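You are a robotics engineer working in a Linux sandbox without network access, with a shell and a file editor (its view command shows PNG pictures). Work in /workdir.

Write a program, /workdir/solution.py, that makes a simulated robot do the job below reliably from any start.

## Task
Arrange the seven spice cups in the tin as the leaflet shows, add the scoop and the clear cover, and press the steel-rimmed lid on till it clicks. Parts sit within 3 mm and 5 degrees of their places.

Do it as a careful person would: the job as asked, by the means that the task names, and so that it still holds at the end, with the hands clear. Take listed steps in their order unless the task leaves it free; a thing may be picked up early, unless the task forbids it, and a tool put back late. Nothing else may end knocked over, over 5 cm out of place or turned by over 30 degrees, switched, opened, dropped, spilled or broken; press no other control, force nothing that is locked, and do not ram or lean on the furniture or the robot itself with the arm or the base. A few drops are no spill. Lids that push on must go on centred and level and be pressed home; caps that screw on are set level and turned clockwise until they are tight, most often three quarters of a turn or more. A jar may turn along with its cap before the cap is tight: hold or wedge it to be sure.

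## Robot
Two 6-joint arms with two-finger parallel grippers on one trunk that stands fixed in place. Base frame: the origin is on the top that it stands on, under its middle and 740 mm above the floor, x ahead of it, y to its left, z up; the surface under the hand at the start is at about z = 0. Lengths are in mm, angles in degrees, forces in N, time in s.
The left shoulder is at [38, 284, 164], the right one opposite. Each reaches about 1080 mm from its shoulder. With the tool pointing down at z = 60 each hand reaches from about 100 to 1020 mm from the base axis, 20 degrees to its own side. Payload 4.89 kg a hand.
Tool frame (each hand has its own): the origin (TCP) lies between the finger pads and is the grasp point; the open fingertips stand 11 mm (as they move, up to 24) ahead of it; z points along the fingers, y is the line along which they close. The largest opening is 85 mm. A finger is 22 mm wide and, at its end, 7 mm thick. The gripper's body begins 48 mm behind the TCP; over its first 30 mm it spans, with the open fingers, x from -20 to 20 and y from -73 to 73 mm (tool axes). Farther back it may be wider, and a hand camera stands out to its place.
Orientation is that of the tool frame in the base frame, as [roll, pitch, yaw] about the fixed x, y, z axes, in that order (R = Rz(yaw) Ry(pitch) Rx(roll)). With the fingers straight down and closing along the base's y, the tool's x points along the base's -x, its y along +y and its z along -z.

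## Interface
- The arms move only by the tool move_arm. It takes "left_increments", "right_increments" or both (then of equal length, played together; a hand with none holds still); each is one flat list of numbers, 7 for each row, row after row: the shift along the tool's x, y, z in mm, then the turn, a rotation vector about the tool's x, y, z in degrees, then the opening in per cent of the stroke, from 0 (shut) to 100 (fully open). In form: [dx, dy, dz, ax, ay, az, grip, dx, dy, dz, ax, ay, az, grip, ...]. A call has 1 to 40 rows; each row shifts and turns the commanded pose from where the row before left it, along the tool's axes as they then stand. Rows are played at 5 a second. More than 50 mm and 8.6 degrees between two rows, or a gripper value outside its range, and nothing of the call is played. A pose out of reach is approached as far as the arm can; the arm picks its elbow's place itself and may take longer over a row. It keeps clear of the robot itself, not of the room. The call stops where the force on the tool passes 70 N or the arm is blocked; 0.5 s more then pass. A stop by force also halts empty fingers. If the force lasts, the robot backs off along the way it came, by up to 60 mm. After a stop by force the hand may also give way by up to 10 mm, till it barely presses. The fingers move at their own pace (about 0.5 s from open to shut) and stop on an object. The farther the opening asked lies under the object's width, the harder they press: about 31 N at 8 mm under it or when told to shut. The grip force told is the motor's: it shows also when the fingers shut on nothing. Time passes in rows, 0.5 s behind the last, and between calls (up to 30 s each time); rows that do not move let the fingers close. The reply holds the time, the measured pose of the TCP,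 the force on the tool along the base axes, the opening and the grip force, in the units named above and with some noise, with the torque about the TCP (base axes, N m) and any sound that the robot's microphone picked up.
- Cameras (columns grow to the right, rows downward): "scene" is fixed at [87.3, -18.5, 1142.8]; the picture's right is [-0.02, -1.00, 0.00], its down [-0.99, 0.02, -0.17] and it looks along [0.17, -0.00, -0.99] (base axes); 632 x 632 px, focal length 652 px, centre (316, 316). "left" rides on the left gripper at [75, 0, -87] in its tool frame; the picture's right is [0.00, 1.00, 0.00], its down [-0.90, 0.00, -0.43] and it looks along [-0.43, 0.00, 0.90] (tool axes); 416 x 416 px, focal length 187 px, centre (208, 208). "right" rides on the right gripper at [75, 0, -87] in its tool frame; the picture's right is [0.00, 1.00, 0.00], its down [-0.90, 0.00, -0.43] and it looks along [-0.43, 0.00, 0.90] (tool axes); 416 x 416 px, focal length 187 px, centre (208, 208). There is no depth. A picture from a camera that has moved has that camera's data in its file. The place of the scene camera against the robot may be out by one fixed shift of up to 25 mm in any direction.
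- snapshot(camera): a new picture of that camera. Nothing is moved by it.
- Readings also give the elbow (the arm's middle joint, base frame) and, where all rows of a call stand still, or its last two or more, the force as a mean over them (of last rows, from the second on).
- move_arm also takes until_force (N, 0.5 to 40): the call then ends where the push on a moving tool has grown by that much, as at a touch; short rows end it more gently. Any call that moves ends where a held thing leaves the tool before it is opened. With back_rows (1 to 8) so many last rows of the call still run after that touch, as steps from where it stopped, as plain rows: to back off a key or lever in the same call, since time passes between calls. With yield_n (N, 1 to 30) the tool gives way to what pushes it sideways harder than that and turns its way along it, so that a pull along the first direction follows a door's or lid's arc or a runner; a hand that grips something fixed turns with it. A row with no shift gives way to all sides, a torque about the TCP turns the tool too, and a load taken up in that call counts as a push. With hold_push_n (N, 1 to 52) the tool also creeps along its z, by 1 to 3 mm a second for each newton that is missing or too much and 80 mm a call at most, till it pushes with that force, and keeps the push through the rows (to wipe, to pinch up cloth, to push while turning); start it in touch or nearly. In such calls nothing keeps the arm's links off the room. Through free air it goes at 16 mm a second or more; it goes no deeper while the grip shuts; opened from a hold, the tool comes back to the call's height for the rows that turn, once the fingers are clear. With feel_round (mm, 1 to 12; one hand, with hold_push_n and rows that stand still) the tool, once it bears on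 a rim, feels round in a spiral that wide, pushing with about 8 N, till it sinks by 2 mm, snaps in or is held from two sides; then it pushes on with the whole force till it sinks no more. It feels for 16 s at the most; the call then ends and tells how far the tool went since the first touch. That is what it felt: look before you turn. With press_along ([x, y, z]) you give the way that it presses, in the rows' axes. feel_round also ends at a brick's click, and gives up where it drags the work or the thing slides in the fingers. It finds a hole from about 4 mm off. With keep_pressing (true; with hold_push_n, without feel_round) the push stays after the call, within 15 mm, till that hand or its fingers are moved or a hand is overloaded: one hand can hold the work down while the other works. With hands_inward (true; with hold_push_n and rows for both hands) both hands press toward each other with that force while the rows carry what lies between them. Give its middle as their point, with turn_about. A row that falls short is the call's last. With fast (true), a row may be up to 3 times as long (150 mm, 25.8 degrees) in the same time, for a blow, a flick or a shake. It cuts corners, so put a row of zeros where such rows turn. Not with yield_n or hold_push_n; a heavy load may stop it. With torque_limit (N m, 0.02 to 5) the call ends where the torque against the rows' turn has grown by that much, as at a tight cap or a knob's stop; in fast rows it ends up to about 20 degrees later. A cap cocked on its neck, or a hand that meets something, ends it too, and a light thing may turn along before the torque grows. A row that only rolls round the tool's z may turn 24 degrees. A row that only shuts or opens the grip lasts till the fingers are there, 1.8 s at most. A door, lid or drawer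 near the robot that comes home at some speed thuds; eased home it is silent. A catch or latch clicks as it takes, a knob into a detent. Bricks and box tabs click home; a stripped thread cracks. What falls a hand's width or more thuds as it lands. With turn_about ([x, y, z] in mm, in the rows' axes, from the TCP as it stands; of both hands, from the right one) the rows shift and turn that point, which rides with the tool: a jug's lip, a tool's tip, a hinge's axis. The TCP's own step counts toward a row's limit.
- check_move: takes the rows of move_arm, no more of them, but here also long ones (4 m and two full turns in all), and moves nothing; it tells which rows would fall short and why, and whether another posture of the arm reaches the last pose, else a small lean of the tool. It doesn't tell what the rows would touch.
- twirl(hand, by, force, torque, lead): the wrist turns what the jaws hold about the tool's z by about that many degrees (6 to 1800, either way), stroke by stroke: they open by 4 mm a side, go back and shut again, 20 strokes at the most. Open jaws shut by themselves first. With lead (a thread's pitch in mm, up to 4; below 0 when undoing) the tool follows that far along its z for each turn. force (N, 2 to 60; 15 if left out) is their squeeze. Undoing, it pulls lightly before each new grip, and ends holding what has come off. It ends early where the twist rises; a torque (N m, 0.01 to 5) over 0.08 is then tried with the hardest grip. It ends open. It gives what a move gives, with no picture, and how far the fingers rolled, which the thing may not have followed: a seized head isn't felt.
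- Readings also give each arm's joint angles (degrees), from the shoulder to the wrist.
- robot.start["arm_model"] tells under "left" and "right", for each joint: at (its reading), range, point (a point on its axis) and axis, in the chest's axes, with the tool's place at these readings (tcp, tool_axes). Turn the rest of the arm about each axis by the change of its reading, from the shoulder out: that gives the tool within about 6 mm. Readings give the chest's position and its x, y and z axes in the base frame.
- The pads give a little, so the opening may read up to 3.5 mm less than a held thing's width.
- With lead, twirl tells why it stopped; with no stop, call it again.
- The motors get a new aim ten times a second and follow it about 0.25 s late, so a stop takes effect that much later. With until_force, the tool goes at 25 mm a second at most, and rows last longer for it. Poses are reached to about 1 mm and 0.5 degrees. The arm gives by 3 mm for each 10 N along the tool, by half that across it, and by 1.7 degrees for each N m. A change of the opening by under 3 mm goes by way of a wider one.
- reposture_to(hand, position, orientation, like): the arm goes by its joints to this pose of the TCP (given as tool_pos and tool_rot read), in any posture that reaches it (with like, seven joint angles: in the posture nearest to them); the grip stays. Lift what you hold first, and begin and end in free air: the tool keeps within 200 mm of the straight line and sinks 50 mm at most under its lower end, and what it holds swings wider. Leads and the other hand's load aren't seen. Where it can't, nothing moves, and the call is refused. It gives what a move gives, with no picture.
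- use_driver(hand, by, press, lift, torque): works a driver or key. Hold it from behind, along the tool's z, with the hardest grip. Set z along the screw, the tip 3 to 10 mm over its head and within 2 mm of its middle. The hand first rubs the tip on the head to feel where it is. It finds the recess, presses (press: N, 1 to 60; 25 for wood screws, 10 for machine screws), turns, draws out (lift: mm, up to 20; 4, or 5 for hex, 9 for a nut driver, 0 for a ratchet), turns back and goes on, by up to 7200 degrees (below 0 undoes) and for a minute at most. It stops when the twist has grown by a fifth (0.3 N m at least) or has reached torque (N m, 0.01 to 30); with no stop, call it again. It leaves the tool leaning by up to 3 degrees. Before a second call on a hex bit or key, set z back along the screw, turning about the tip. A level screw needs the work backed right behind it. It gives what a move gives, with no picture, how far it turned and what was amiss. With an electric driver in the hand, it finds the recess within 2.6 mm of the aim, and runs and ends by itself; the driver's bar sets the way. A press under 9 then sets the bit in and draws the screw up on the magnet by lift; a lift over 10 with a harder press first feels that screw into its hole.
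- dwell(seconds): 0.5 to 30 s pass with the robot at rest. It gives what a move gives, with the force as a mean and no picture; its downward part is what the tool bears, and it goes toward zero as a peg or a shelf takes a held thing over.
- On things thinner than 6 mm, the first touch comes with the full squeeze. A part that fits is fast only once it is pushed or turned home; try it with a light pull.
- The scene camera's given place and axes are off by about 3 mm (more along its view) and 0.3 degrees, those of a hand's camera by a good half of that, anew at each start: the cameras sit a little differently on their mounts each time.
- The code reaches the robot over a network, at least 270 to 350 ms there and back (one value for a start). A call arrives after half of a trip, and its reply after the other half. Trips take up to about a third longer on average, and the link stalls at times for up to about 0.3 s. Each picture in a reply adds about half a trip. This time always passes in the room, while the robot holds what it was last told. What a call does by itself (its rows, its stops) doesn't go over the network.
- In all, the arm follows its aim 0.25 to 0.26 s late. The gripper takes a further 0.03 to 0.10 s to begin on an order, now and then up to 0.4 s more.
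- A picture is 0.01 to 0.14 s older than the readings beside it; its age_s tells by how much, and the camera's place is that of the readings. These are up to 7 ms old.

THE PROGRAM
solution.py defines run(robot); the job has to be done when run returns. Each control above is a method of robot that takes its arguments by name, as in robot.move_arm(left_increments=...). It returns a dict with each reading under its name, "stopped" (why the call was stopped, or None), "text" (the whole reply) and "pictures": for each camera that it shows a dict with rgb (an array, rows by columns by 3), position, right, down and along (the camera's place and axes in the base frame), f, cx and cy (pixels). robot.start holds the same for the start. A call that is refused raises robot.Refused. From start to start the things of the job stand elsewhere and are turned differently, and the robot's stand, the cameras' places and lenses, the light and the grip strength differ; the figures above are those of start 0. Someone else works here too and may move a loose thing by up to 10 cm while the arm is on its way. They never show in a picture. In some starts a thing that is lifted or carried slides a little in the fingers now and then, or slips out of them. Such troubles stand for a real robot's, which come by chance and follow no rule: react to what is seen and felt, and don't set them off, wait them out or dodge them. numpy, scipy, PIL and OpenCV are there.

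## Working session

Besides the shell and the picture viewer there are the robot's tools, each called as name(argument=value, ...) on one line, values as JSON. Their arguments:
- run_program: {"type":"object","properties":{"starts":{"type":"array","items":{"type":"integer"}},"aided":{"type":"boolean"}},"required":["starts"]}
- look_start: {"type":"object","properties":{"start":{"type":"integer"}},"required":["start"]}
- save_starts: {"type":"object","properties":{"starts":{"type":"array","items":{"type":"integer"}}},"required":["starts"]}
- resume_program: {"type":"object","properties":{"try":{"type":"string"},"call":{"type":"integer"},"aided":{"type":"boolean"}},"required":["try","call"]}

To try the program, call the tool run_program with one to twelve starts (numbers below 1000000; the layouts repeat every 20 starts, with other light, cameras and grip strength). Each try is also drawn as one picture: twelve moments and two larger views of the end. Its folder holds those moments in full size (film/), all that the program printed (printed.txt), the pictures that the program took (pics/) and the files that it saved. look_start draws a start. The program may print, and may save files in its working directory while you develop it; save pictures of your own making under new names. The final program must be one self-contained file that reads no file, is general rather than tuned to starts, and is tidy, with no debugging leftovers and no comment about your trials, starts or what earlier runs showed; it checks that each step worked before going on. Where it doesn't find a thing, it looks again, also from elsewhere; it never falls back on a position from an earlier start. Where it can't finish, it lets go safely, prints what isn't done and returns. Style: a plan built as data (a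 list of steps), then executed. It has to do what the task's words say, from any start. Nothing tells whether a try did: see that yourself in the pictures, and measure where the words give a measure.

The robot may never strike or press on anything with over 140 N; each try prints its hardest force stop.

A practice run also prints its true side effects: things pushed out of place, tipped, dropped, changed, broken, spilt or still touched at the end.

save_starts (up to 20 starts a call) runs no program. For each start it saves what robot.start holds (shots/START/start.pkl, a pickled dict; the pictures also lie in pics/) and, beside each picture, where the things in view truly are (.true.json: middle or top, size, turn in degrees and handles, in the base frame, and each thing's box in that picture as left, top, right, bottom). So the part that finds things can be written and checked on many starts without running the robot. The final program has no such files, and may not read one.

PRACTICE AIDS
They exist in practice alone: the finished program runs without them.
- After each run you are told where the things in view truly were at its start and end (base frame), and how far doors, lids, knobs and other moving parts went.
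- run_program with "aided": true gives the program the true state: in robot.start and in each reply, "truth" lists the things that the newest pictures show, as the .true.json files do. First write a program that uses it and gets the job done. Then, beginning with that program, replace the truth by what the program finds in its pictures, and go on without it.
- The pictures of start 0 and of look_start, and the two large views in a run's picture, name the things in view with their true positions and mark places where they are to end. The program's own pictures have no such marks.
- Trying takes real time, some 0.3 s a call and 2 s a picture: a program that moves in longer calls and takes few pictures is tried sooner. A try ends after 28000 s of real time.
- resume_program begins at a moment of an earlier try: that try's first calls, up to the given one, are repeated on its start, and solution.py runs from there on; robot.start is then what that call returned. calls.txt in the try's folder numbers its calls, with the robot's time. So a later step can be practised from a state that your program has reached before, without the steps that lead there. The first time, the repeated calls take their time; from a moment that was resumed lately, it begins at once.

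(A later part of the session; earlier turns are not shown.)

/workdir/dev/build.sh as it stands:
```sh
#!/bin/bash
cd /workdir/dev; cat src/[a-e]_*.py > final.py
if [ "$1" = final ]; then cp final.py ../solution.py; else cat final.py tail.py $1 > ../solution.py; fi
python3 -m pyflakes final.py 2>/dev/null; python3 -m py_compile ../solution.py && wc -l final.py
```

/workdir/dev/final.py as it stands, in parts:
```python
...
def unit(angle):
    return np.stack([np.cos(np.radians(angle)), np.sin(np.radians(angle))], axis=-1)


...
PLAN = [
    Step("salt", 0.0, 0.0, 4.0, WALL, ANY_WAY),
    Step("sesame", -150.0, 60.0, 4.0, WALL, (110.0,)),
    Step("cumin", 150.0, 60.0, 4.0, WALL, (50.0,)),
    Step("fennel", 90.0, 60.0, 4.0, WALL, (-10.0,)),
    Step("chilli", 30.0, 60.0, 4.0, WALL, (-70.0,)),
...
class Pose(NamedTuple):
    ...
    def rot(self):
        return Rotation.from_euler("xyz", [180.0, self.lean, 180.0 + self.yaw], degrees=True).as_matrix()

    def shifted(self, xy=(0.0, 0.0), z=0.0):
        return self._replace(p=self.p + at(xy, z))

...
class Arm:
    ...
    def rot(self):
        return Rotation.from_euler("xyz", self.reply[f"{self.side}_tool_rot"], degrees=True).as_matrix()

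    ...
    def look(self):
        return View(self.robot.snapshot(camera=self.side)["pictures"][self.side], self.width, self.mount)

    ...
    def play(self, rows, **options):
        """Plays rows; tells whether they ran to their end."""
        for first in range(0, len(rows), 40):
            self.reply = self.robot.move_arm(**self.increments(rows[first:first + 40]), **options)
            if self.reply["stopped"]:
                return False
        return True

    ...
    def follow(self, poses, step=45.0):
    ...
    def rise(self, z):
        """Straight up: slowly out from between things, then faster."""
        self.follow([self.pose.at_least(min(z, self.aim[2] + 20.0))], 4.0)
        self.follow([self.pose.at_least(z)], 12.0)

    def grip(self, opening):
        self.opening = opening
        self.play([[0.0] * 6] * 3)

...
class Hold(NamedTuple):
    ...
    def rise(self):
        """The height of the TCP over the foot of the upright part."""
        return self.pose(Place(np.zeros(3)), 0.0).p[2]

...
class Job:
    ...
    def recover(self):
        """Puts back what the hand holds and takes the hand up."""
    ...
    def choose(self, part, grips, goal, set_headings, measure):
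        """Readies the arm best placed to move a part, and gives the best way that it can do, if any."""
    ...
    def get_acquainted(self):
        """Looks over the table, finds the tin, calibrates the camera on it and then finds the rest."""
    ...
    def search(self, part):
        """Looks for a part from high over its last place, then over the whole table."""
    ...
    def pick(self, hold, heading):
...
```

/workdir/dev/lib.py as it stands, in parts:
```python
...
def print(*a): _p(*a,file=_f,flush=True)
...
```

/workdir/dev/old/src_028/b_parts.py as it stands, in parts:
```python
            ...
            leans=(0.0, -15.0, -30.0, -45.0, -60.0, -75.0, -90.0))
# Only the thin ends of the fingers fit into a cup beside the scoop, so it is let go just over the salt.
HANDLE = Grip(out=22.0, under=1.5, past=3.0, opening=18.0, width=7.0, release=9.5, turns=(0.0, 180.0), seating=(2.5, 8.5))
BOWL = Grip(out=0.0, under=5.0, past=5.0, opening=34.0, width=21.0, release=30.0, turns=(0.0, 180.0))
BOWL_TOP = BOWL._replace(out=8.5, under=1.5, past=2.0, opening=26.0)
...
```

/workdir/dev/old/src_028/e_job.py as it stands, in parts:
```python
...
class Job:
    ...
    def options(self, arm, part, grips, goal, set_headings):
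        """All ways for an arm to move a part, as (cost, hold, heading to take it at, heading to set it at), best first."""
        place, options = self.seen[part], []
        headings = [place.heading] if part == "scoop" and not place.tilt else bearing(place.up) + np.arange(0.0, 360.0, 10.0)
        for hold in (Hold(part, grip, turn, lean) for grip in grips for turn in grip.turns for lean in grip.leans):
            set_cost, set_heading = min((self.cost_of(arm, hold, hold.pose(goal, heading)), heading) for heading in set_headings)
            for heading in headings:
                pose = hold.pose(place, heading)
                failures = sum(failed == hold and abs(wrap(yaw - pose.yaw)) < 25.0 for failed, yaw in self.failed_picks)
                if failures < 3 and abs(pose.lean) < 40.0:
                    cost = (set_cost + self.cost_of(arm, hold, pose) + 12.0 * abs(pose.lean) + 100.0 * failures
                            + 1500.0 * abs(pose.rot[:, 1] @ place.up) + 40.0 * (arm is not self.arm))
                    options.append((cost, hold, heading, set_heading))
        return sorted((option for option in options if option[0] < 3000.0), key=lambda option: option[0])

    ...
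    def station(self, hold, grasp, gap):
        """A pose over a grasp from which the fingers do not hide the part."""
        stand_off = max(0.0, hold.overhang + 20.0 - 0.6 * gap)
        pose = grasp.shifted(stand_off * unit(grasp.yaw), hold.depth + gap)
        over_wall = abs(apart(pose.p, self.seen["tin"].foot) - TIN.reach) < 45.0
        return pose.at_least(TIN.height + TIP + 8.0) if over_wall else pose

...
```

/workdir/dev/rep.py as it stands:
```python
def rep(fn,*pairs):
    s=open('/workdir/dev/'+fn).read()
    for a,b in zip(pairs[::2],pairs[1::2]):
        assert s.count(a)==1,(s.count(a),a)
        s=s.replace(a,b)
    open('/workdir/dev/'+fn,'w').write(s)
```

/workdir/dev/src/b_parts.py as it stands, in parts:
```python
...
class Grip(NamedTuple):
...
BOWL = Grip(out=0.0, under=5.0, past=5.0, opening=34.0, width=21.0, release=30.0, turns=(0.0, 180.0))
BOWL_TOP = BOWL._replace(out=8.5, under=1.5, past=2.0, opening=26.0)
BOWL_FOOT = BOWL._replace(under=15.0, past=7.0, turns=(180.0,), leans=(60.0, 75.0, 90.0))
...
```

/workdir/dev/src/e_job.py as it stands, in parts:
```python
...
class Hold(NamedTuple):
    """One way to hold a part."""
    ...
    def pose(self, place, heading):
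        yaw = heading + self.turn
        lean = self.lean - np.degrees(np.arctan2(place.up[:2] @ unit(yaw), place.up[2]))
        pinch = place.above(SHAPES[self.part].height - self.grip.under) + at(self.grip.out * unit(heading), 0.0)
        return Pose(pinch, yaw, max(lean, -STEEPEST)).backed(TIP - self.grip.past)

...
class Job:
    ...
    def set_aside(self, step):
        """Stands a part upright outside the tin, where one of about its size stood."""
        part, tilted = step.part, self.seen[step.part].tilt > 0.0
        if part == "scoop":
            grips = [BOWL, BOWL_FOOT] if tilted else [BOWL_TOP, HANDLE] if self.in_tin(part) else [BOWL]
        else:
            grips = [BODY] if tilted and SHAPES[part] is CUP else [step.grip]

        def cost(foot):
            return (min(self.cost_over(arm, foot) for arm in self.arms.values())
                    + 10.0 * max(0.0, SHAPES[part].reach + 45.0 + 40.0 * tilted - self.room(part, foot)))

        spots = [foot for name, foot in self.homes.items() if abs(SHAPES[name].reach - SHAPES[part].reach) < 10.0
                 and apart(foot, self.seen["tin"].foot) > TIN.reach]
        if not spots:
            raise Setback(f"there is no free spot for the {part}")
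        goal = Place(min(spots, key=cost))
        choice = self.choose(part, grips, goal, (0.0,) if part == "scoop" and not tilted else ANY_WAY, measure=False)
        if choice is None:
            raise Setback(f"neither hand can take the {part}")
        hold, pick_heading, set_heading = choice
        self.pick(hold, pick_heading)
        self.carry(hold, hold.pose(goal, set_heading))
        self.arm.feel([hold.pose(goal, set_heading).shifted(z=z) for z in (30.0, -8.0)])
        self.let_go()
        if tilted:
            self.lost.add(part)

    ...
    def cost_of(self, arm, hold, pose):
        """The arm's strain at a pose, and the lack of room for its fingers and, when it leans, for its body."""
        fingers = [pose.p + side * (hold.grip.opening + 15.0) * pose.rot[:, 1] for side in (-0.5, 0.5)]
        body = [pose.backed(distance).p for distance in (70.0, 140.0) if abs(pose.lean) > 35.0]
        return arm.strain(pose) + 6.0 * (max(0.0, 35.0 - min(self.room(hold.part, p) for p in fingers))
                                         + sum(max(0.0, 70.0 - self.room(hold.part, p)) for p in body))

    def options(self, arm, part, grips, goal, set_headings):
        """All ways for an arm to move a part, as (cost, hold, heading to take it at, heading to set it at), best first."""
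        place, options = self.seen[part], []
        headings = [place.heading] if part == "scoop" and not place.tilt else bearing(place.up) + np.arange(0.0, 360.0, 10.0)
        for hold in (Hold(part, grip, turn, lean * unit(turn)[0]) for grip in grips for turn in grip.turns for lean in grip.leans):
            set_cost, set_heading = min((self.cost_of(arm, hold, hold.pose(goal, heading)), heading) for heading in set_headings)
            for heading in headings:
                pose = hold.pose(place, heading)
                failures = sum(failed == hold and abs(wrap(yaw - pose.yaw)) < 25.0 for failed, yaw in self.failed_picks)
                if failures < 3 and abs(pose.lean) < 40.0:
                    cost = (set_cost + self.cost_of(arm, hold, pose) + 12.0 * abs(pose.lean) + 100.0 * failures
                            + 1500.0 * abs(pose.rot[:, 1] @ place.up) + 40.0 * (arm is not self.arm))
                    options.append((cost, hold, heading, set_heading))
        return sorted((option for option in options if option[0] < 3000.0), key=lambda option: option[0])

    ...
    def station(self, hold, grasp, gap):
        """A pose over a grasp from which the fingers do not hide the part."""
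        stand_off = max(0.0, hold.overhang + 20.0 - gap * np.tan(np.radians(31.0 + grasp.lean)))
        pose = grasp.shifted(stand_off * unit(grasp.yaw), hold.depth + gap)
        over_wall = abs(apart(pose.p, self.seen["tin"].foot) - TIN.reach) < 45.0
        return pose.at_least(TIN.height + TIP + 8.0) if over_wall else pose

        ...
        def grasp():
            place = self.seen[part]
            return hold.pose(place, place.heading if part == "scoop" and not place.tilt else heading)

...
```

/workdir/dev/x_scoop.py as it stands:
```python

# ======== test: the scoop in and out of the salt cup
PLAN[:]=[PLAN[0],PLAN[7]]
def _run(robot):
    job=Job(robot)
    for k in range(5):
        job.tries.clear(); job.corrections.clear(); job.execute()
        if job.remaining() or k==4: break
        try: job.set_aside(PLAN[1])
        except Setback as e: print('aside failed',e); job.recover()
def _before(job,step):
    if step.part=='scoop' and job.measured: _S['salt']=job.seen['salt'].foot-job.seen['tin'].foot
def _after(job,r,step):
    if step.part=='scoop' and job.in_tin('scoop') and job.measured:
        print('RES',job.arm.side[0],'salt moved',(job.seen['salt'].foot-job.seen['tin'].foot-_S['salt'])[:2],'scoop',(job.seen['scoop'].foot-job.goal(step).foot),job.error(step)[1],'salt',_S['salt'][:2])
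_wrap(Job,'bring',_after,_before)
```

```bash
cd /workdir/dev; cp old/src_028/b_parts.py src/b_parts.py; python3 - <<'E'
from rep import rep
rep('src/b_parts.py',
'''# Only the thin ends of the fingers fit into a cup beside the scoop, so it is let go just over the salt.
HANDLE = Grip(out=22.0, under=1.5, past=3.0, opening=18.0, width=7.0, release=9.5, turns=(0.0, 180.0), seating=(2.5, 8.5))
''','''# Opening fingers would push the salt cup aside, so the scoop is let go with their ends about level with its rim.
HANDLE = Grip(out=22.0, under=1.5, past=4.3, opening=18.0, width=7.0, release=9.5, turns=(0.0, 180.0), seating=(6.5, 11.0))
HANDLE_TOP = HANDLE._replace(past=2.5, opening=12.5)
''','BOWL._replace(out=8.5,','BOWL._replace(out=10.0,')
rep('src/e_job.py',
'Hold(part, grip, turn, lean * unit(turn)[0])','Hold(part, grip, turn, lean)',
'hold.overhang + 20.0 - gap * np.tan(np.radians(31.0 + grasp.lean)))','hold.overhang + 20.0 - 0.6 * gap)',
'[BOWL_TOP, HANDLE] if','[BOWL_TOP, HANDLE_TOP] if',
'''        fingers = [pose.p + side * (hold.grip.opening + 15.0) * pose.rot[:, 1] for side in (-0.5, 0.5)]''',
'''        fingers = [pose.p + pose.rot @ (x, side * (hold.grip.opening + 15.0), 0.0) for x in (-11.0, 11.0) for side in (-0.5, 0.5)]''')
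E
./build.sh x_scoop.py
```

```text
1207 final.py
```

run_program(starts=[16,2,32,28,33,26], aided=true)

```text
start 16: the program ran to its end; ended at 885 s after 481 calls; force stops 0; side effects: none; picture: runs/032_start16/film.png
truly, at the start (base frame, mm): round spice tin middle [324.0, 58.0, 36.0], turned -95.0 degrees; salt cup middle [399.0, 226.0, 25.0], turned 90.0 degrees; turmeric cup middle [221.0, 315.0, 25.0], turned 90.0 degrees; mustard seed cup middle [399.0, 404.0, 25.0], turned 90.0 degrees; chilli cup middle [221.0, 226.0, 25.0], turned 90.0 degrees; fennel cup middle [163.0, 116.0, 21.0], turned 95.0 degrees; cumin cup middle [399.0, 315.0, 25.0], turned 90.0 degrees; sesame cup middle [310.0, 404.0, 25.0], turned 90.0 degrees; spice scoop middle [62.0, 273.0, 8.0], turned 105.0 degrees; clear inner cover middle [237.0, -177.0, 15.0], turned 90.0 degrees; steel-rimmed lid middle [445.0, -178.0, 23.0], turned 90.0 degrees; spice tin leaflet middle [579.0, 216.0, 133.0], turned -88.0 degrees; yellow dishcloth middle [440.0, 606.0, 18.0]; long maroon tray middle [345.0, -177.0, 7.0], turned -90.0 degrees; square blue tray middle [310.0, 315.0, 7.0], turned -90.0 degrees; red checked cloth middle [252.0, 620.0, 24.0]
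truly, at the end (base frame, mm): round spice tin middle [324.0, 58.0, 36.0], turned -95.0 degrees; salt cup middle [320.0, 57.0, 25.0], turned 80.0 degrees; turmeric cup middle [221.0, 315.0, 25.0], turned 90.0 degrees; mustard seed cup middle [399.0, 404.0, 25.0], turned 90.0 degrees; chilli cup middle [221.0, 226.0, 25.0], turned 90.0 degrees; fennel cup middle [163.0, 116.0, 21.0], turned 95.0 degrees; cumin cup middle [399.0, 315.0, 25.0], turned 90.0 degrees; sesame cup middle [310.0, 404.0, 25.0], turned 90.0 degrees; spice scoop middle [410.0, 221.0, 12.0], turned -13.0 degrees; clear inner cover middle [237.0, -177.0, 15.0], turned 90.0 degrees; steel-rimmed lid middle [445.0, -178.0, 23.0], turned 90.0 degrees; long maroon tray middle [345.0, -177.0, 7.0], turned -90.0 degrees; square blue tray middle [310.0, 315.0, 7.0], turned -90.0 degrees; spice tin leaflet middle [579.0, 216.0, 133.0], turned -88.0 degrees
aside scoop
RES r salt moved [-1.5 -0.6] scoop [-2.7 -2.8 -0.8] 1.5 salt [-1.  -0.5]
aside scoop
salt: the fingers did not close on it
aside scoop
nudge salt 4.8
RES r salt moved [-5.5 -0.6] scoop [-7.1 -1.9 -0.6] 0.5 salt [ 0.  -0.6]
aside scoop
salt: the fingers met something on the way down
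aside scoop
salt: it is no longer in the fingers
nudge salt 5.6
RES r salt moved [-4.2 -0.1] scoop [-4.9 -2.1 -0.6] 0.5 salt [-0.5 -0.9]
aside scoop

start 2: the program ran to its end; ended at 1432 s after 756 calls; force stops 0; side effects: none; picture: runs/032_start2/film.png
truly, at the start (base frame, mm): round spice tin middle [374.0, -4.0, 36.0], turned -93.0 degrees; salt cup middle [316.0, 262.0, 25.0], turned -141.0 degrees; turmeric cup middle [66.0, 223.0, 21.0], turned -62.0 degrees; mustard seed cup middle [449.0, 354.0, 25.0], turned 90.0 degrees; chilli cup middle [169.0, 78.0, 21.0], turned 32.0 degrees; fennel cup middle [271.0, 354.0, 25.0], turned 90.0 degrees; cumin cup middle [432.0, 212.0, 25.0], turned 168.0 degrees; sesame cup middle [360.0, 354.0, 25.0], turned 90.0 degrees; spice scoop middle [566.0, 359.0, 8.0], turned -4.0 degrees; clear inner cover middle [290.0, -255.0, 15.0], turned 92.0 degrees; steel-rimmed lid middle [498.0, -249.0, 23.0], turned 92.0 degrees; spice tin leaflet middle [664.0, 100.0, 133.0], turned -91.0 degrees; yellow dishcloth middle [490.0, 556.0, 18.0]; long maroon tray middle [398.0, -252.0, 7.0], turned -88.0 degrees; square blue tray middle [360.0, 265.0, 7.0], turned -90.0 degrees; red checked cloth middle [302.0, 570.0, 24.0]
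truly, at the end (base frame, mm): round spice tin middle [374.0, -4.0, 36.0], turned -93.0 degrees; salt cup middle [373.0, -5.0, 25.0], turned -179.0 degrees; turmeric cup middle [66.0, 223.0, 21.0], turned -62.0 degrees; mustard seed cup middle [449.0, 354.0, 25.0], turned 90.0 degrees; chilli cup middle [169.0, 78.0, 21.0], turned 32.0 degrees; fennel cup middle [271.0, 354.0, 25.0], turned 90.0 degrees; cumin cup middle [432.0, 212.0, 25.0], turned 168.0 degrees; sesame cup middle [360.0, 354.0, 25.0], turned 90.0 degrees; spice scoop middle [373.0, -5.0, 36.0], turned -91.0 degrees; clear inner cover middle [290.0, -255.0, 15.0], turned 92.0 degrees; steel-rimmed lid middle [498.0, -249.0, 23.0], turned 92.0 degrees; long maroon tray middle [398.0, -252.0, 7.0], turned -88.0 degrees; spice tin leaflet middle [664.0, 100.0, 133.0], turned -91.0 degrees; square blue tray middle [360.0, 265.0, 7.0], turned -90.0 degrees
RES l salt moved [ 4.7 -0.1] scoop [ 5.7 -1.3 -0.7] 1.0 salt [1.2 0.9]
aside scoop
nudge salt 5.9
RES l salt moved [ 4.7 -0.7] scoop [ 4.2 -3.  -0.6] 1.0 salt [-0.1  0.2]
aside scoop
nudge salt 4.7
RES l salt moved [-4.7 -0.9] scoop [-4.2 -0.3 -0.5] 0.0 salt [-0.2 -0.7]
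aside scoop
nudge salt 5.1
RES l salt moved [-0.  -0.3] scoop [ 0.3 -2.1 -0.6] 1.0 salt [ 0.1 -0.2]
aside scoop
RES l salt moved [ 0.1 -0.5] scoop [ 0.4 -0.4 -0.4] 0.5 salt [ 0.  -0.2]
aside scoop
nudge salt 9.5
RES l salt moved [ 1.4 -0.3] scoop [ 1.5 -0.5 -0.4] 1.5 salt [-0.8  0.4]
aside scoop
RES l salt moved [-1.  -0.5] scoop [-0.2 -1.2 -0.2] 0.5 salt [0.7 0.1]
aside scoop
RES l salt moved [-1.1 -0.9] scoop [-0.9 -0.6 -0.7] 0.5 salt [-0.3 -0.4]

start 32: the program ran to its end; ended at 1280 s after 691 calls; force stops 0; side effects: none; picture: runs/032_start32/film.png
truly, at the start (base frame, mm): round spice tin middle [276.0, 12.0, 36.0], turned 79.0 degrees; salt cup middle [417.0, 272.0, 25.0], turned 73.0 degrees; turmeric cup middle [289.0, 293.0, 25.0], turned 91.0 degrees; mustard seed cup middle [124.0, 241.0, 21.0], turned 168.0 degrees; chilli cup middle [459.0, -74.0, 21.0], turned 63.0 degrees; fennel cup middle [287.0, 382.0, 25.0], turned 91.0 degrees; cumin cup middle [469.0, 50.0, 21.0], turned -138.0 degrees; sesame cup middle [416.0, 367.0, 25.0], turned -159.0 degrees; spice scoop middle [353.0, 245.0, 12.0], turned 81.0 degrees; clear inner cover middle [269.0, -267.0, 15.0], turned 79.0 degrees; steel-rimmed lid middle [473.0, -307.0, 23.0], turned 79.0 degrees; spice tin leaflet middle [643.0, 88.0, 133.0], turned -93.0 degrees; long maroon tray middle [375.0, -288.0, 7.0], turned -101.0 degrees; yellow dishcloth middle [490.0, 556.0, 18.0]; square blue tray middle [378.0, 295.0, 7.0], turned -89.0 degrees; stone mortar middle [700.0, -440.0, 45.0], turned -90.0 degrees
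truly, at the end (base frame, mm): round spice tin middle [276.0, 12.0, 36.0], turned 79.0 degrees; salt cup middle [277.0, 11.0, 25.0], turned 55.0 degrees; turmeric cup middle [289.0, 293.0, 25.0], turned 91.0 degrees; mustard seed cup middle [124.0, 241.0, 21.0], turned 168.0 degrees; chilli cup middle [459.0, -74.0, 21.0], turned 63.0 degrees; fennel cup middle [287.0, 382.0, 25.0], turned 91.0 degrees; cumin cup middle [469.0, 50.0, 21.0], turned -138.0 degrees; sesame cup middle [416.0, 367.0, 25.0], turned -159.0 degrees; spice scoop middle [278.0, 11.0, 36.0], turned -90.0 degrees; clear inner cover middle [269.0, -267.0, 15.0], turned 79.0 degrees; steel-rimmed lid middle [473.0, -307.0, 23.0], turned 79.0 degrees; square blue tray middle [378.0, 295.0, 7.0], turned -89.0 degrees; long maroon tray middle [375.0, -288.0, 7.0], turned -101.0 degrees; spice tin leaflet middle [643.0, 88.0, 133.0], turned -93.0 degrees
RES r salt moved [-0.5  0.1] scoop [-1.2 -3.2 -0.3] 0.5 salt [-0.7 -1.4]
aside scoop
scoop: the fingers did not close on it
aside scoop
nudge salt 3.2
RES r salt moved [ 0.  -0.1] scoop [ 0.1 -0.9 -0.2] 0.0 salt [ 0.5 -0.9]
aside scoop
RES r salt moved [ 0.1 -0. ] scoop [ 1.  -0.3 -0.4] 0.5 salt [ 0.5 -0.9]
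aside scoop
RES r salt moved [ 0. -0.] scoop [ 0.5 -2.  -0.4] 1.0 salt [ 0.5 -1. ]
aside scoop
nudge salt 1.7
RES r salt moved [-3.9  0.1] scoop [-4.3 -2.  -0.5] 0.0 salt [ 0.1 -0.7]
aside scoop
nudge salt 3.8
RES r salt moved [ 1.  -0.3] scoop [ 1.6 -1.5 -0.7] 0.5 salt [ 0.2 -0.5]
aside scoop
nudge salt 2.0
RES r salt moved [-0.2  0.1] scoop [ 1.2 -1.2 -0.6] 0.5 salt [ 1.2 -1.1]

start 28: the program ran to its end; ended at 839 s after 453 calls; force stops 0; side effects: none; picture: runs/032_start28/film.png
truly, at the start (base frame, mm): round spice tin middle [408.0, -48.0, 36.0], turned -93.0 degrees; salt cup middle [449.0, 126.0, 25.0], turned 90.0 degrees; turmeric cup middle [271.0, 215.0, 25.0], turned 90.0 degrees; mustard seed cup middle [449.0, 304.0, 25.0], turned 90.0 degrees; chilli cup middle [162.0, 28.0, 21.0], turned 81.0 degrees; fennel cup middle [154.0, 153.0, 21.0], turned 5.0 degrees; cumin cup middle [449.0, 215.0, 25.0], turned 90.0 degrees; sesame cup middle [360.0, 304.0, 25.0], turned 90.0 degrees; spice scoop middle [554.0, 351.0, 8.0], turned -147.0 degrees; clear inner cover middle [293.0, -293.0, 15.0], turned 89.0 degrees; steel-rimmed lid middle [501.0, -296.0, 23.0], turned 89.0 degrees; spice tin leaflet middle [619.0, 61.0, 133.0], turned -89.0 degrees; yellow dishcloth middle [490.0, 506.0, 18.0]; long maroon tray middle [401.0, -295.0, 7.0], turned -91.0 degrees
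truly, at the end (base frame, mm): round spice tin middle [408.0, -48.0, 36.0], turned -93.0 degrees; salt cup middle [407.0, -49.0, 25.0], turned 87.0 degrees; turmeric cup middle [271.0, 215.0, 25.0], turned 90.0 degrees; mustard seed cup middle [449.0, 304.0, 25.0], turned 90.0 degrees; chilli cup middle [162.0, 28.0, 21.0], turned 81.0 degrees; fennel cup middle [154.0, 153.0, 21.0], turned 5.0 degrees; cumin cup middle [449.0, 215.0, 25.0], turned 90.0 degrees; sesame cup middle [360.0, 304.0, 25.0], turned 90.0 degrees; spice scoop middle [407.0, -48.0, 36.0], turned -91.0 degrees; clear inner cover middle [293.0, -293.0, 15.0], turned 89.0 degrees; steel-rimmed lid middle [501.0, -296.0, 23.0], turned 89.0 degrees; spice tin leaflet middle [619.0, 61.0, 133.0], turned -89.0 degrees; long maroon tray middle [401.0, -295.0, 7.0], turned -91.0 degrees; square blue tray middle [360.0, 215.0, 7.0], turned -90.0 degrees
RES l salt moved [ 0.1 -0.3] scoop [-1.1  0.6 -1. ] 0.5 salt [-0.9 -1. ]
aside scoop
RES l salt moved [0.2 0. ] scoop [-0.6 -0.2 -0.5] 0.5 salt [-0.9 -1.1]
aside scoop
RES l salt moved [ 0.1 -0. ] scoop [-0.6  0.  -0.4] 0.5 salt [-0.9 -1.1]
aside scoop
RES l salt moved [-0.1 -0. ] scoop [-0.7 -0.7 -0.9] 0.0 salt [-0.7 -1.1]
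aside scoop
RES l salt moved [ 0.  -0.4] scoop [-0.8 -0.6 -0.8] 0.0 salt [-0.7 -1.1]

start 33: the program ran to its end; ended at 1284 s after 709 calls; force stops 0; side effects: none; picture: runs/032_start33/film.png
truly, at the start (base frame, mm): round spice tin middle [309.0, -49.0, 36.0], turned -95.0 degrees; salt cup middle [399.0, 126.0, 25.0], turned 90.0 degrees; turmeric cup middle [221.0, 215.0, 25.0], turned 90.0 degrees; mustard seed cup middle [399.0, 304.0, 25.0], turned 90.0 degrees; chilli cup middle [105.0, 15.0, 21.0], turned 36.0 degrees; fennel cup middle [221.0, 304.0, 25.0], turned 90.0 degrees; cumin cup middle [399.0, 215.0, 25.0], turned 90.0 degrees; sesame cup middle [310.0, 304.0, 25.0], turned 90.0 degrees; spice scoop middle [242.0, 377.0, 8.0], turned -17.0 degrees; clear inner cover middle [241.0, -279.0, 15.0], turned 89.0 degrees; steel-rimmed lid middle [449.0, -284.0, 23.0], turned 89.0 degrees; spice tin leaflet middle [593.0, 82.0, 133.0], turned -87.0 degrees; yellow dishcloth middle [440.0, 506.0, 18.0]; long maroon tray middle [349.0, -281.0, 7.0], turned -91.0 degrees
truly, at the end (base frame, mm): round spice tin middle [400.0, -67.0, 36.0], turned -94.0 degrees; salt cup middle [399.0, -67.0, 25.0], turned 81.0 degrees; turmeric cup middle [221.0, 215.0, 25.0], turned 90.0 degrees; mustard seed cup middle [399.0, 304.0, 25.0], turned 90.0 degrees; chilli cup middle [105.0, 15.0, 21.0], turned 36.0 degrees; fennel cup middle [221.0, 304.0, 25.0], turned 90.0 degrees; cumin cup middle [399.0, 215.0, 25.0], turned 90.0 degrees; sesame cup middle [310.0, 304.0, 25.0], turned 90.0 degrees; spice scoop middle [398.0, -67.0, 36.0], turned -91.0 degrees; clear inner cover middle [241.0, -279.0, 15.0], turned 89.0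 degrees; steel-rimmed lid middle [449.0, -284.0, 23.0], turned 89.0 degrees; spice tin leaflet middle [593.0, 82.0, 133.0], turned -87.0 degrees; long maroon tray middle [349.0, -281.0, 7.0], turned -91.0 degrees; square blue tray middle [310.0, 215.0, 7.0], turned -90.0 degrees
nudge salt 2.8
RES r salt moved [4.6 0.1] scoop [ 3.3  0.1 -0.4] 0.5 salt [-0.4  0.4]
aside scoop
nudge salt 4.1
RES r salt moved [ 4.7 -0.4] scoop [ 4.8 -1.9 -0.1] 1.0 salt [1.1 0.2]
aside scoop
nudge salt 5.6
RES r salt moved [-0.8  0.1] scoop [-1.1 -1.  -0. ] 0.5 salt [-0.3  0. ]
aside scoop
RES r salt moved [-0.  -0.1] scoop [-1.  -1.7 -0.3] 0.5 salt [-1.1 -0. ]
aside scoop
RES r salt moved [0. 0.] scoop [-1.7 -1.8 -0.2] 0.5 salt [-1.1 -0. ]
aside scoop
RES r salt moved [-0.1 -0. ] scoop [-1.3 -0.8 -0.2] 0.0 salt [-1.1 -0.1]
aside scoop
RES r salt moved [ 0.2 -0.1] scoop [ 0.  -1.2 -0.2] 0.5 salt [-1.2 -0.2]
aside scoop
RES r salt moved [-0.1 -0.1] scoop [-1.7  0.  -0.4] 1.0 salt [-1.  -0.3]

start 26: the program ran to its end; ended at 1414 s after 772 calls; force stops 0; side effects: none; picture: runs/032_start26/film.png
truly, at the start (base frame, mm): round spice tin middle [282.0, -91.0, 36.0], turned 5.0 degrees; salt cup middle [449.0, 76.0, 25.0], turned 90.0 degrees; turmeric cup middle [271.0, 165.0, 25.0], turned 90.0 degrees; mustard seed cup middle [449.0, 254.0, 25.0], turned 90.0 degrees; chilli cup middle [271.0, 76.0, 25.0], turned 90.0 degrees; fennel cup middle [271.0, 254.0, 25.0], turned 90.0 degrees; cumin cup middle [449.0, 165.0, 25.0], turned 90.0 degrees; sesame cup middle [360.0, 254.0, 25.0], turned 90.0 degrees; spice scoop middle [526.0, -66.0, 8.0], turned -95.0 degrees; clear inner cover middle [296.0, -347.0, 15.0], turned 91.0 degrees; steel-rimmed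 lid middle [504.0, -342.0, 23.0], turned 91.0 degrees; spice tin leaflet middle [662.0, 4.0, 133.0], turned -91.0 degrees; long maroon tray middle [404.0, -345.0, 7.0], turned -89.0 degrees; yellow dishcloth middle [490.0, 456.0, 18.0]; square blue tray middle [360.0, 165.0, 7.0], turned -90.0 degrees; stone mortar middle [700.0, -540.0, 45.0], turned -90.0 degrees
truly, at the end (base frame, mm): round spice tin middle [282.0, -91.0, 36.0], turned 5.0 degrees; salt cup middle [283.0, -91.0, 25.0], turned 88.0 degrees; turmeric cup middle [271.0, 165.0, 25.0], turned 90.0 degrees; mustard seed cup middle [449.0, 254.0, 25.0], turned 90.0 degrees; chilli cup middle [271.0, 76.0, 25.0], turned 90.0 degrees; fennel cup middle [271.0, 254.0, 25.0], turned 90.0 degrees; cumin cup middle [449.0, 165.0, 25.0], turned 90.0 degrees; sesame cup middle [360.0, 254.0, 25.0], turned 90.0 degrees; spice scoop middle [282.0, -93.0, 36.0], turned -90.0 degrees; clear inner cover middle [296.0, -347.0, 15.0], turned 91.0 degrees; steel-rimmed lid middle [504.0, -342.0, 23.0], turned 91.0 degrees; square blue tray middle [360.0, 165.0, 7.0], turned -90.0 degrees; long maroon tray middle [404.0, -345.0, 7.0], turned -89.0 degrees; spice tin leaflet middle [662.0, 4.0, 133.0], turned -91.0 degrees
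RES r salt moved [ 0.1 -0.1] scoop [-0.4 -1.3 -0.7] 0.0 salt [-0.7 -1.2]
aside scoop
RES r salt moved [-0.  0.] scoop [-0.3 -3.9 -0.7] 0.5 salt [-0.5 -1.2]
aside scoop
scoop: the fingers did not close on it
aside scoop
nudge salt 3.9
RES r salt moved [-0.3 -0.2] scoop [-1.  -2.9 -0.6] 0.0 salt [-0.5 -0.1]
aside scoop
scoop: the fingers met something on the way down
aside scoop
RES r salt moved [ 0.1 -0.2] scoop [-0.4 -1.1 -0.6] 0.0 salt [-0.7 -0.4]
aside scoop
aside failed it is no longer in the fingers
RES r salt moved [ 0.4 -0.3] scoop [ 0.1 -1.4 -0.6] 1.0 salt [-0.8 -0.5]
aside scoop
aside failed the fingers did not close on it
aside scoop
salt: the fingers met something on the way down
aside scoop
nudge salt 4.3
RES r salt moved [ 0.1 -0.1] scoop [-0.1 -0.6 -0.6] 1.0 salt [-0.3  0.1]
aside scoop
RES r salt moved [ 0.5 -0.2] scoop [ 0.2 -2.  -0.4] 0.0 salt [-0.2  0.1]
```

```bash
cd /workdir/runs; grep -B7 -A7 "seated scoop" 032_start2/log.txt | grep -v pic | cut -c1-120 | sed -n '1,60p'; grep -A30 "seated scoop" 032_start2/log.txt | grep -E "seated|T s" | head -20;  grep -A30 "seated scoop" 032_start33/log.txt | grep -E "seated|T s" | head -24
```

```text
  target [375.1 -14.4  62.2] shift [0. 0. 0.]
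  m 283.9 l 1 {'until_force': 3.0} [374.9 -14.2 120.4] -89.9 w 6.6 F [-0.1, 0.2, -0.3] 
  m 285.4 l 3 {'until_force': 3.0} [377.  -15.6 113.5] -89.9 w 6.6 F [-0.5, -0.4, -0.7] 
  m 287.9 l 8 {'until_force': 3.0} [375.7 -14.7  93.8] -89.9 w 6.6 F [0.3, -0.4, -0.4] 
  m 290.1 l 7 {'until_force': 3.0} [375.7 -15.5  77.2] -89.9 w 6.6 F [0.0, -0.2, 0.1] 
  m 291.2 l 1 {'until_force': 3.0} [375.7 -15.5  77.2] -89.9 w 6.6 F [-0.6, 0.5, -0.8] 
  m 293.0 l 4 {'until_force': 3.0} [375.4 -13.9  69.6] -89.9 w 6.6 F [0.9, 0.0, 0.8] 
  seated scoop [0.3 0.5 7.4]
  m 294.5 l 3  [375.4 -14.   69.8] -89.9 w 5.6 F [0.5, 0.4, 0.1] 
  m 295.9 l 3  [375.4 -14.   70. ] -89.9 w 9.4 F [0.1, -0.6, 0.1] 
  m 297.8 l 5  [374.8 -13.5  89.4] -89.9 w 9.4 F [-0.3, -0.3, 0.1] 
  m 300.0 l 6  [375.7 -13.7 148.3] -89.9 w 9.4 F [0.5, 0.7, 0.0] 
  m 304.6 l 16  [374.3  -5.5 151. ] -174.3 w 0.1 F [-0.4, -0.1, 0.2] 
    T salt cup [380.0, -4.0, 25.0] -171.0 0
--
  target [374.3 -14.7  62.2] shift [0. 0. 0.]
  m 458.6 l 1 {'until_force': 3.0} [375.1 -14.8 120.5] -90.0 w 6.7 F [-0.4, 1.0, -1.1] 
  m 460.1 l 3 {'until_force': 3.0} [374.3 -14.4 114.5] -90.0 w 6.7 F [-0.6, -0.4, -0.2] 
  m 462.7 l 9 {'until_force': 3.0} [373.4 -14.4  93.3] -90.0 w 6.7 F [0.9, -0.3, 0.2] 
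  m 465.0 l 7 {'until_force': 3.0} [375.2 -13.7  78.7] -90.0 w 6.7 F [0.1, -0.2, -0.1] 
  m 466.1 l 1 {'until_force': 3.0} [375.1 -13.7  78.9] -90.0 w 6.7 F [0.1, 1.0, -0.4] 
  m 468.1 l 5 {'until_force': 3.0} [373.6 -14.6  69.2] -90.0 w 6.7 F [-0.1, -0.2, -0.1] 
  seated scoop [-0.7  0.1  7. ]
  m 469.6 l 3  [373.7 -14.8  69. ] -90.0 w 5.5 F [0.8, -0.1, 2.5] 
  m 471.1 l 3  [373.7 -14.8  69.4] -90.0 w 9.3 F [-0.5, -0.4, 1.6] 
  m 473.0 l 5  [373.5 -15.6  88.7] -90.0 w 9.3 F [0.4, -0.1, 0.0] 
  m 475.1 l 6  [373.3 -15.6 150.6] -90.0 w 9.3 F [-0.7, 0.2, -0.1] 
  m 479.7 l 16  [375.3  -4.9 149.6] -174.4 w 0.1 F [0.6, -0.2, 0.9] 
    T salt cup [379.0, -5.0, 25.0] -172.0 0
--
  target [374.4 -15.1  62.2] shift [0. 0. 0.]
  m 634.0 l 1 {'until_force': 3.0} [374.1 -14.6 118.2] -90.1 w 7.1 F [-0.3, -0.4, -0.2] 
  m 635.3 l 2 {'until_force': 3.0} [375.  -15.3 113.7] -90.1 w 7.1 F [0.5, -0.4, -1.0] 
  m 637.8 l 8 {'until_force': 3.0} [374.9 -14.3  94.6] -90.1 w 7.1 F [0.1, 1.4, -0.7] 
  m 640.1 l 7 {'until_force': 3.0} [374.9 -16.2  79.3] -90.1 w 7.1 F [-0.2, 0.0, 0.3] 
  m 641.2 l 1 {'until_force': 3.0} [374.2 -15.8  79.6] -90.1 w 7.1 F [-0.6, 0.0, -0.4] 
  m 643.0 l 5 {'until_force': 3.0} [375.6 -13.5  68.8] -90.1 w 7.1 F [-0.6, -0.1, -0.1] 
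  seated scoop [1.2 1.6 6.6]
  m 644.6 l 3  [375.5 -13.7  69.2] -90.1 w 6.1 F [0.2, 0.3, 1.2] 
  m 646.1 l 3  [375.4 -13.7  68.5] -90.1 w 9.8 F [-1.2, 0.1, 0.3] 
  m 647.9 l 5  [374.6 -14.3  89. ] -90.1 w 9.8 F [-0.3, 0.5, 0.5] 
  m 650.0 l 6  [375.9 -15.8 149.8] -90.1 w 9.8 F [0.3, 0.4, -0.3] 
  m 654.6 l 16  [373.2  -5.  149.3] -174.6 w 0.1 F [0.7, 0.6, -0.3] 
    T salt cup [369.0, -5.0, 25.0] -174.0 0
--
  target [374.6 -14.8  62.2] shift [0. 0. 0.]
  m 811.1 l 1 {'until_force': 3.0} [373.7 -15.6 119.2] -89.9 w 6.9 F [-0.8, -0.1, 0.0] 
  m 812.6 l 3 {'until_force': 3.0} [374.2 -14.2 114.6] -89.9 w 6.9 F [0.9, 0.9, -1.0] 
  m 815.2 l 9 {'until_force': 3.0} [374.6 -14.5  94.5] -89.9 w 6.9 F [0.3, -0.3, -0.3] 
  m 817.5 l 7 {'until_force': 3.0} [374.2 -13.4  78.4] -89.9 w 6.9 F [0.5, -0.2, 0.5] 
  m 818.5 l 1 {'until_force': 3.0} [373.9 -13.9  78.9] -89.9 w 6.9 F [-1.0, 0.5, 0.2] 
  m 820.4 l 5 {'until_force': 3.0} [375.  -15.1  68.5] -89.9 w 6.9 F [0.1, -0.5, -0.4] 
  seated scoop [ 0.4 -0.3  6.3]
  m 821.9 l 3  [375.  -15.2  68.6] -89.9 w 9.5 F [0.5, -0.4, -0.2] 
  m 823.5 l 3  [375.  -15.3  68.6] -89.9 w 9.3 F [0.4, -0.4, 0.4] 
  m 825.4 l 5  [375.4 -15.2  88.5] -89.9 w 9.3 F [-0.7, 0.3, 0.4] 
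  m 827.5 l 6  [376.3 -15.7 150.4] -89.9 w 9.3 F [0.1, -1.1, 0.3] 
  m 832.2 l 16  [373.7  -5.  150.1] -174.7 w 0.0 F [-0.3, -0.6, 0.6] 
--
  target [374.5 -14.9  62.2] shift [0. 0. 0.]
  seated scoop [0.3 0.5 7.4]
    T salt cup [380.0, -4.0, 25.0] -171.0 0
    T spice scoop [380.0, -6.0, 36.0] -90.0 0
  seated scoop [-0.7  0.1  7. ]
    T salt cup [379.0, -5.0, 25.0] -172.0 0
    T spice scoop [378.0, -7.0, 36.0] -91.0 0
  seated scoop [1.2 1.6 6.6]
    T salt cup [369.0, -5.0, 25.0] -174.0 0
    T spice scoop [370.0, -5.0, 36.0] -90.0 0
  seated scoop [ 0.4 -0.3  6.3]
    T spice scoop [375.0, -6.0, 36.0] -90.0 0
  seated scoop [0.4 0.  6.8]
    T spice scoop [375.0, -5.0, 36.0] -90.0 0
  seated scoop [ 0.8 -0.5  7. ]
    T spice scoop [376.0, -5.0, 36.0] -90.0 0
  seated scoop [-0.2  0.4  6.4]
    T spice scoop [374.0, -5.0, 36.0] -90.0 0
  seated scoop [-0.2  0.1  6. ]
    T spice scoop [373.0, -5.0, 36.0] -91.0 0
  seated scoop [-0.2  0.2  7.1]
    T salt cup [404.0, -66.0, 25.0] 84.0 0
    T spice scoop [403.0, -67.0, 36.0] -90.0 0
  seated scoop [ 0.5 -0.4  6.2]
    T salt cup [405.0, -67.0, 25.0] 82.0 0
    T spice scoop [404.0, -69.0, 36.0] -90.0 0
  seated scoop [ 0.8 -0.1  6.9]
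    T spice scoop [399.0, -68.0, 36.0] -89.0 0
  seated scoop [0.8 0.  7.1]
    T spice scoop [399.0, -68.0, 36.0] -90.0 0
  seated scoop [0.2 0.3 6.4]
    T spice scoop [398.0, -68.0, 36.0] -89.0 0
  seated scoop [0.2 0.  7.5]
    T spice scoop [398.0, -68.0, 36.0] -90.0 0
  seated scoop [0.4 0.4 5.7]
    T spice scoop [400.0, -68.0, 36.0] -90.0 0
  seated scoop [-0.4  0.8  6.7]
    T spice scoop [398.0, -67.0, 36.0] -91.0 0
```

```bash
cd /workdir/dev; cat > x_stage.py <<'E'

# ======== test: small changes of the opening
PLAN[:]=[PLAN[7]]
def _run(robot):
    job=Job(robot); job.get_acquainted(); arm=job.arm
    def one(o,move=.3):
        t=arm.reply['clock']; arm.opening=o; arm.play([[0,0,move,0,0,0]]); arm.aim=arm.aim+move*arm.aim_rot[:,2]
        return f"{o}:w{arm.width}/f{arm.reply[arm.side+'_grip_force']}/{arm.reply['clock']-t:.2f}s"
    for seq in ((0,2,4,6.5,9.4,12.6,10,20,22,19.5,30,29),):
        print('moving',*[one(o,.3*(-1)**k) for k,o in enumerate(seq)]); print('still',*[one(o,0.) for o in seq])
    for seq in ((2,),(3.2,),(4,),(5.5,),(6.4,),(3.2,6.3),(5.5,),(4.5,),(5.5,),(5.,)):
        job.seen['scoop']=job.seen['scoop']; job.lost.discard('scoop')
        try:
            hold,h,_=job.choose('scoop',[HANDLE],job.seen['scoop'],(job.seen['scoop'].heading,),False); arm=job.arm
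            job.pick(hold,h); arm.follow([arm.pose.shifted(z=7.)],3.); w0=arm.width
            r=[one(o,0.) for o in seq]; arm.grip(seq[-1]); w1=arm.width; arm.look(); z=_S['truth']['spice scoop']['centre'][2]
            print(w0,*r,w1,'z',z)
            arm.follow([arm.pose.shifted(z=-6.)],3.); arm.grip(14.); job.load=None; arm.rise(110.)
        except Setback as e: print(e); job.recover(); job.search('scoop')
E
./build.sh x_stage.py
```

```text
1207 final.py
```

run_program(starts=[33,26], aided=true)

```text
start 33: the program ran to its end; ended at 490 s after 304 calls; force stops 0; side effects: none; picture: runs/033_start33/film.png
truly, at the start (base frame, mm): round spice tin middle [309.0, -49.0, 36.0], turned -95.0 degrees; salt cup middle [399.0, 126.0, 25.0], turned 90.0 degrees; turmeric cup middle [221.0, 215.0, 25.0], turned 90.0 degrees; mustard seed cup middle [399.0, 304.0, 25.0], turned 90.0 degrees; chilli cup middle [105.0, 15.0, 21.0], turned 36.0 degrees; fennel cup middle [221.0, 304.0, 25.0], turned 90.0 degrees; cumin cup middle [399.0, 215.0, 25.0], turned 90.0 degrees; sesame cup middle [310.0, 304.0, 25.0], turned 90.0 degrees; spice scoop middle [242.0, 377.0, 8.0], turned -17.0 degrees; clear inner cover middle [241.0, -279.0, 15.0], turned 89.0 degrees; steel-rimmed lid middle [449.0, -284.0, 23.0], turned 89.0 degrees; spice tin leaflet middle [593.0, 82.0, 133.0], turned -87.0 degrees; yellow dishcloth middle [440.0, 506.0, 18.0]; long maroon tray middle [349.0, -281.0, 7.0], turned -91.0 degrees
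truly, at the end (base frame, mm): round spice tin middle [309.0, -49.0, 36.0], turned -95.0 degrees; salt cup middle [399.0, 126.0, 25.0], turned 90.0 degrees; turmeric cup middle [221.0, 215.0, 25.0], turned 90.0 degrees; mustard seed cup middle [399.0, 304.0, 25.0], turned 90.0 degrees; fennel cup middle [221.0, 304.0, 25.0], turned 90.0 degrees; cumin cup middle [399.0, 215.0, 25.0], turned 90.0 degrees; sesame cup middle [310.0, 304.0, 25.0], turned 90.0 degrees; spice scoop middle [235.0, 383.0, 8.0], turned -19.0 degrees; clear inner cover middle [241.0, -279.0, 15.0], turned 89.0 degrees; steel-rimmed lid middle [449.0, -284.0, 23.0], turned 89.0 degrees; red checked cloth middle [252.0, 520.0, 24.0]; square blue tray middle [310.0, 215.0, 7.0], turned -90.0 degrees; yellow dishcloth middle [440.0, 506.0, 18.0]
moving 0:w0.0/f18.1/24.70s 2:w2.1/f0.0/1.60s 4:w3.9/f0.1/1.50s 6.5:w5.8/f0.0/1.00s 9.4:w10.1/f0.0/1.50s 12.6:w12.8/f0.0/1.00s 10:w9.9/f0.1/1.50s 20:w20.1/f0.0/1.30s 22:w21.9/f0.1/1.50s 19.5:w19.6/f0.1/1.50s 30:w29.6/f0.1/1.20s 29:w29.6/f0.0/1.00s
still 0:w0.3/f18.3/1.20s 2:w1.9/f0.0/1.50s 4:w3.7/f0.0/1.00s 6.5:w6.0/f0.1/1.50s 9.4:w10.0/f0.0/1.50s 12.6:w12.8/f0.1/1.50s 10:w9.9/f0.0/1.60s 20:w20.0/f0.1/1.10s 22:w22.0/f0.0/1.60s 19.5:w19.4/f0.0/1.50s 30:w29.4/f0.0/1.20s 29:w29.4/f0.0/1.00s
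6.7 2:w6.7/f14.3/1.00s 6.7 z 15.0
6.7 3.2:w6.7/f9.9/1.60s 6.7 z 15.0
6.9 4:w6.9/f7.6/1.50s 6.9 z 14.0
7.0 5.5:w5.8/f0.0/1.50s 5.8 z 8.0
7.0 6.4:w5.2/f0.2/1.50s 5.2 z 8.0
6.8 3.2:w6.8/f9.8/1.00s 6.3:w6.3/f0.0/1.50s 6.3 z 8.0
6.8 5.5:w4.9/f0.1/1.50s 4.9 z 8.0
the right hand did not get where it was sent
6.7 4.5:w6.7/f5.6/1.10s 6.7 z 15.0
6.8 5.5:w5.9/f0.0/1.70s 5.9 z 8.0
6.5 5.0:w6.5/f3.8/1.50s 6.5 z 14.0

start 26: the program ran to its end; ended at 497 s after 300 calls; force stops 0; side effects: none; picture: runs/033_start26/film.png
truly, at the start (base frame, mm): round spice tin middle [282.0, -91.0, 36.0], turned 5.0 degrees; salt cup middle [449.0, 76.0, 25.0], turned 90.0 degrees; turmeric cup middle [271.0, 165.0, 25.0], turned 90.0 degrees; mustard seed cup middle [449.0, 254.0, 25.0], turned 90.0 degrees; chilli cup middle [271.0, 76.0, 25.0], turned 90.0 degrees; fennel cup middle [271.0, 254.0, 25.0], turned 90.0 degrees; cumin cup middle [449.0, 165.0, 25.0], turned 90.0 degrees; sesame cup middle [360.0, 254.0, 25.0], turned 90.0 degrees; spice scoop middle [526.0, -66.0, 8.0], turned -95.0 degrees; clear inner cover middle [296.0, -347.0, 15.0], turned 91.0 degrees; steel-rimmed lid middle [504.0, -342.0, 23.0], turned 91.0 degrees; spice tin leaflet middle [662.0, 4.0, 133.0], turned -91.0 degrees; long maroon tray middle [404.0, -345.0, 7.0], turned -89.0 degrees; yellow dishcloth middle [490.0, 456.0, 18.0]; square blue tray middle [360.0, 165.0, 7.0], turned -90.0 degrees; stone mortar middle [700.0, -540.0, 45.0], turned -90.0 degrees
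truly, at the end (base frame, mm): round spice tin middle [282.0, -91.0, 36.0], turned 5.0 degrees; salt cup middle [449.0, 76.0, 25.0], turned 90.0 degrees; turmeric cup middle [271.0, 165.0, 25.0], turned 90.0 degrees; mustard seed cup middle [449.0, 254.0, 25.0], turned 90.0 degrees; chilli cup middle [271.0, 76.0, 25.0], turned 90.0 degrees; fennel cup middle [271.0, 254.0, 25.0], turned 90.0 degrees; cumin cup middle [449.0, 165.0, 25.0], turned 90.0 degrees; sesame cup middle [360.0, 254.0, 25.0], turned 90.0 degrees; spice scoop middle [523.0, -65.0, 8.0], turned -95.0 degrees; clear inner cover middle [296.0, -347.0, 15.0], turned 91.0 degrees; steel-rimmed lid middle [504.0, -342.0, 23.0], turned 91.0 degrees; spice tin leaflet middle [662.0, 4.0, 133.0], turned -91.0 degrees; square blue tray middle [360.0, 165.0, 7.0], turned -90.0 degrees; long maroon tray middle [404.0, -345.0, 7.0], turned -89.0 degrees
moving 0:w0.0/f14.7/24.70s 2:w2.1/f0.1/1.50s 4:w4.2/f0.0/1.50s 6.5:w5.6/f0.1/1.50s 9.4:w9.8/f0.2/1.50s 12.6:w12.4/f0.1/1.50s 10:w10.4/f0.0/1.50s 20:w20.6/f0.0/1.20s 22:w22.2/f0.0/1.50s 19.5:w19.2/f0.1/1.00s 30:w30.2/f0.0/1.20s 29:w28.9/f0.1/1.50s
still 0:w0.0/f15.1/1.20s 2:w2.1/f0.1/1.50s 4:w3.8/f0.1/1.40s 6.5:w5.5/f0.1/1.50s 9.4:w9.4/f0.1/1.50s 12.6:w12.4/f0.0/1.50s 10:w9.8/f0.1/1.50s 20:w19.7/f0.1/1.00s 22:w22.1/f0.0/1.50s 19.5:w19.2/f0.0/1.60s 30:w30.1/f0.1/1.20s 29:w29.3/f0.1/1.40s
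6.9 2:w6.9/f12.5/1.00s 6.9 z 16.0
6.8 3.2:w6.8/f9.1/1.00s 6.8 z 15.0
6.7 4:w6.7/f7.5/1.50s 6.7 z 14.0
6.9 5.5:w6.9/f3.0/1.50s 6.9 z 14.0
7.0 6.4:w5.7/f0.1/1.40s 5.7 z 8.0
6.7 3.2:w6.7/f8.5/1.50s 6.3:w7.3/f0.1/1.50s 7.3 z 8.0
the right hand did not get where it was sent
6.6 5.5:w6.6/f2.9/1.40s 6.6 z 14.0
6.5 4.5:w6.5/f5.0/1.00s 6.5 z 15.0
7.0 5.5:w5.0/f0.1/1.50s 5.0 z 8.0
6.6 5.0:w6.6/f4.9/1.50s 6.6 z 14.0
```

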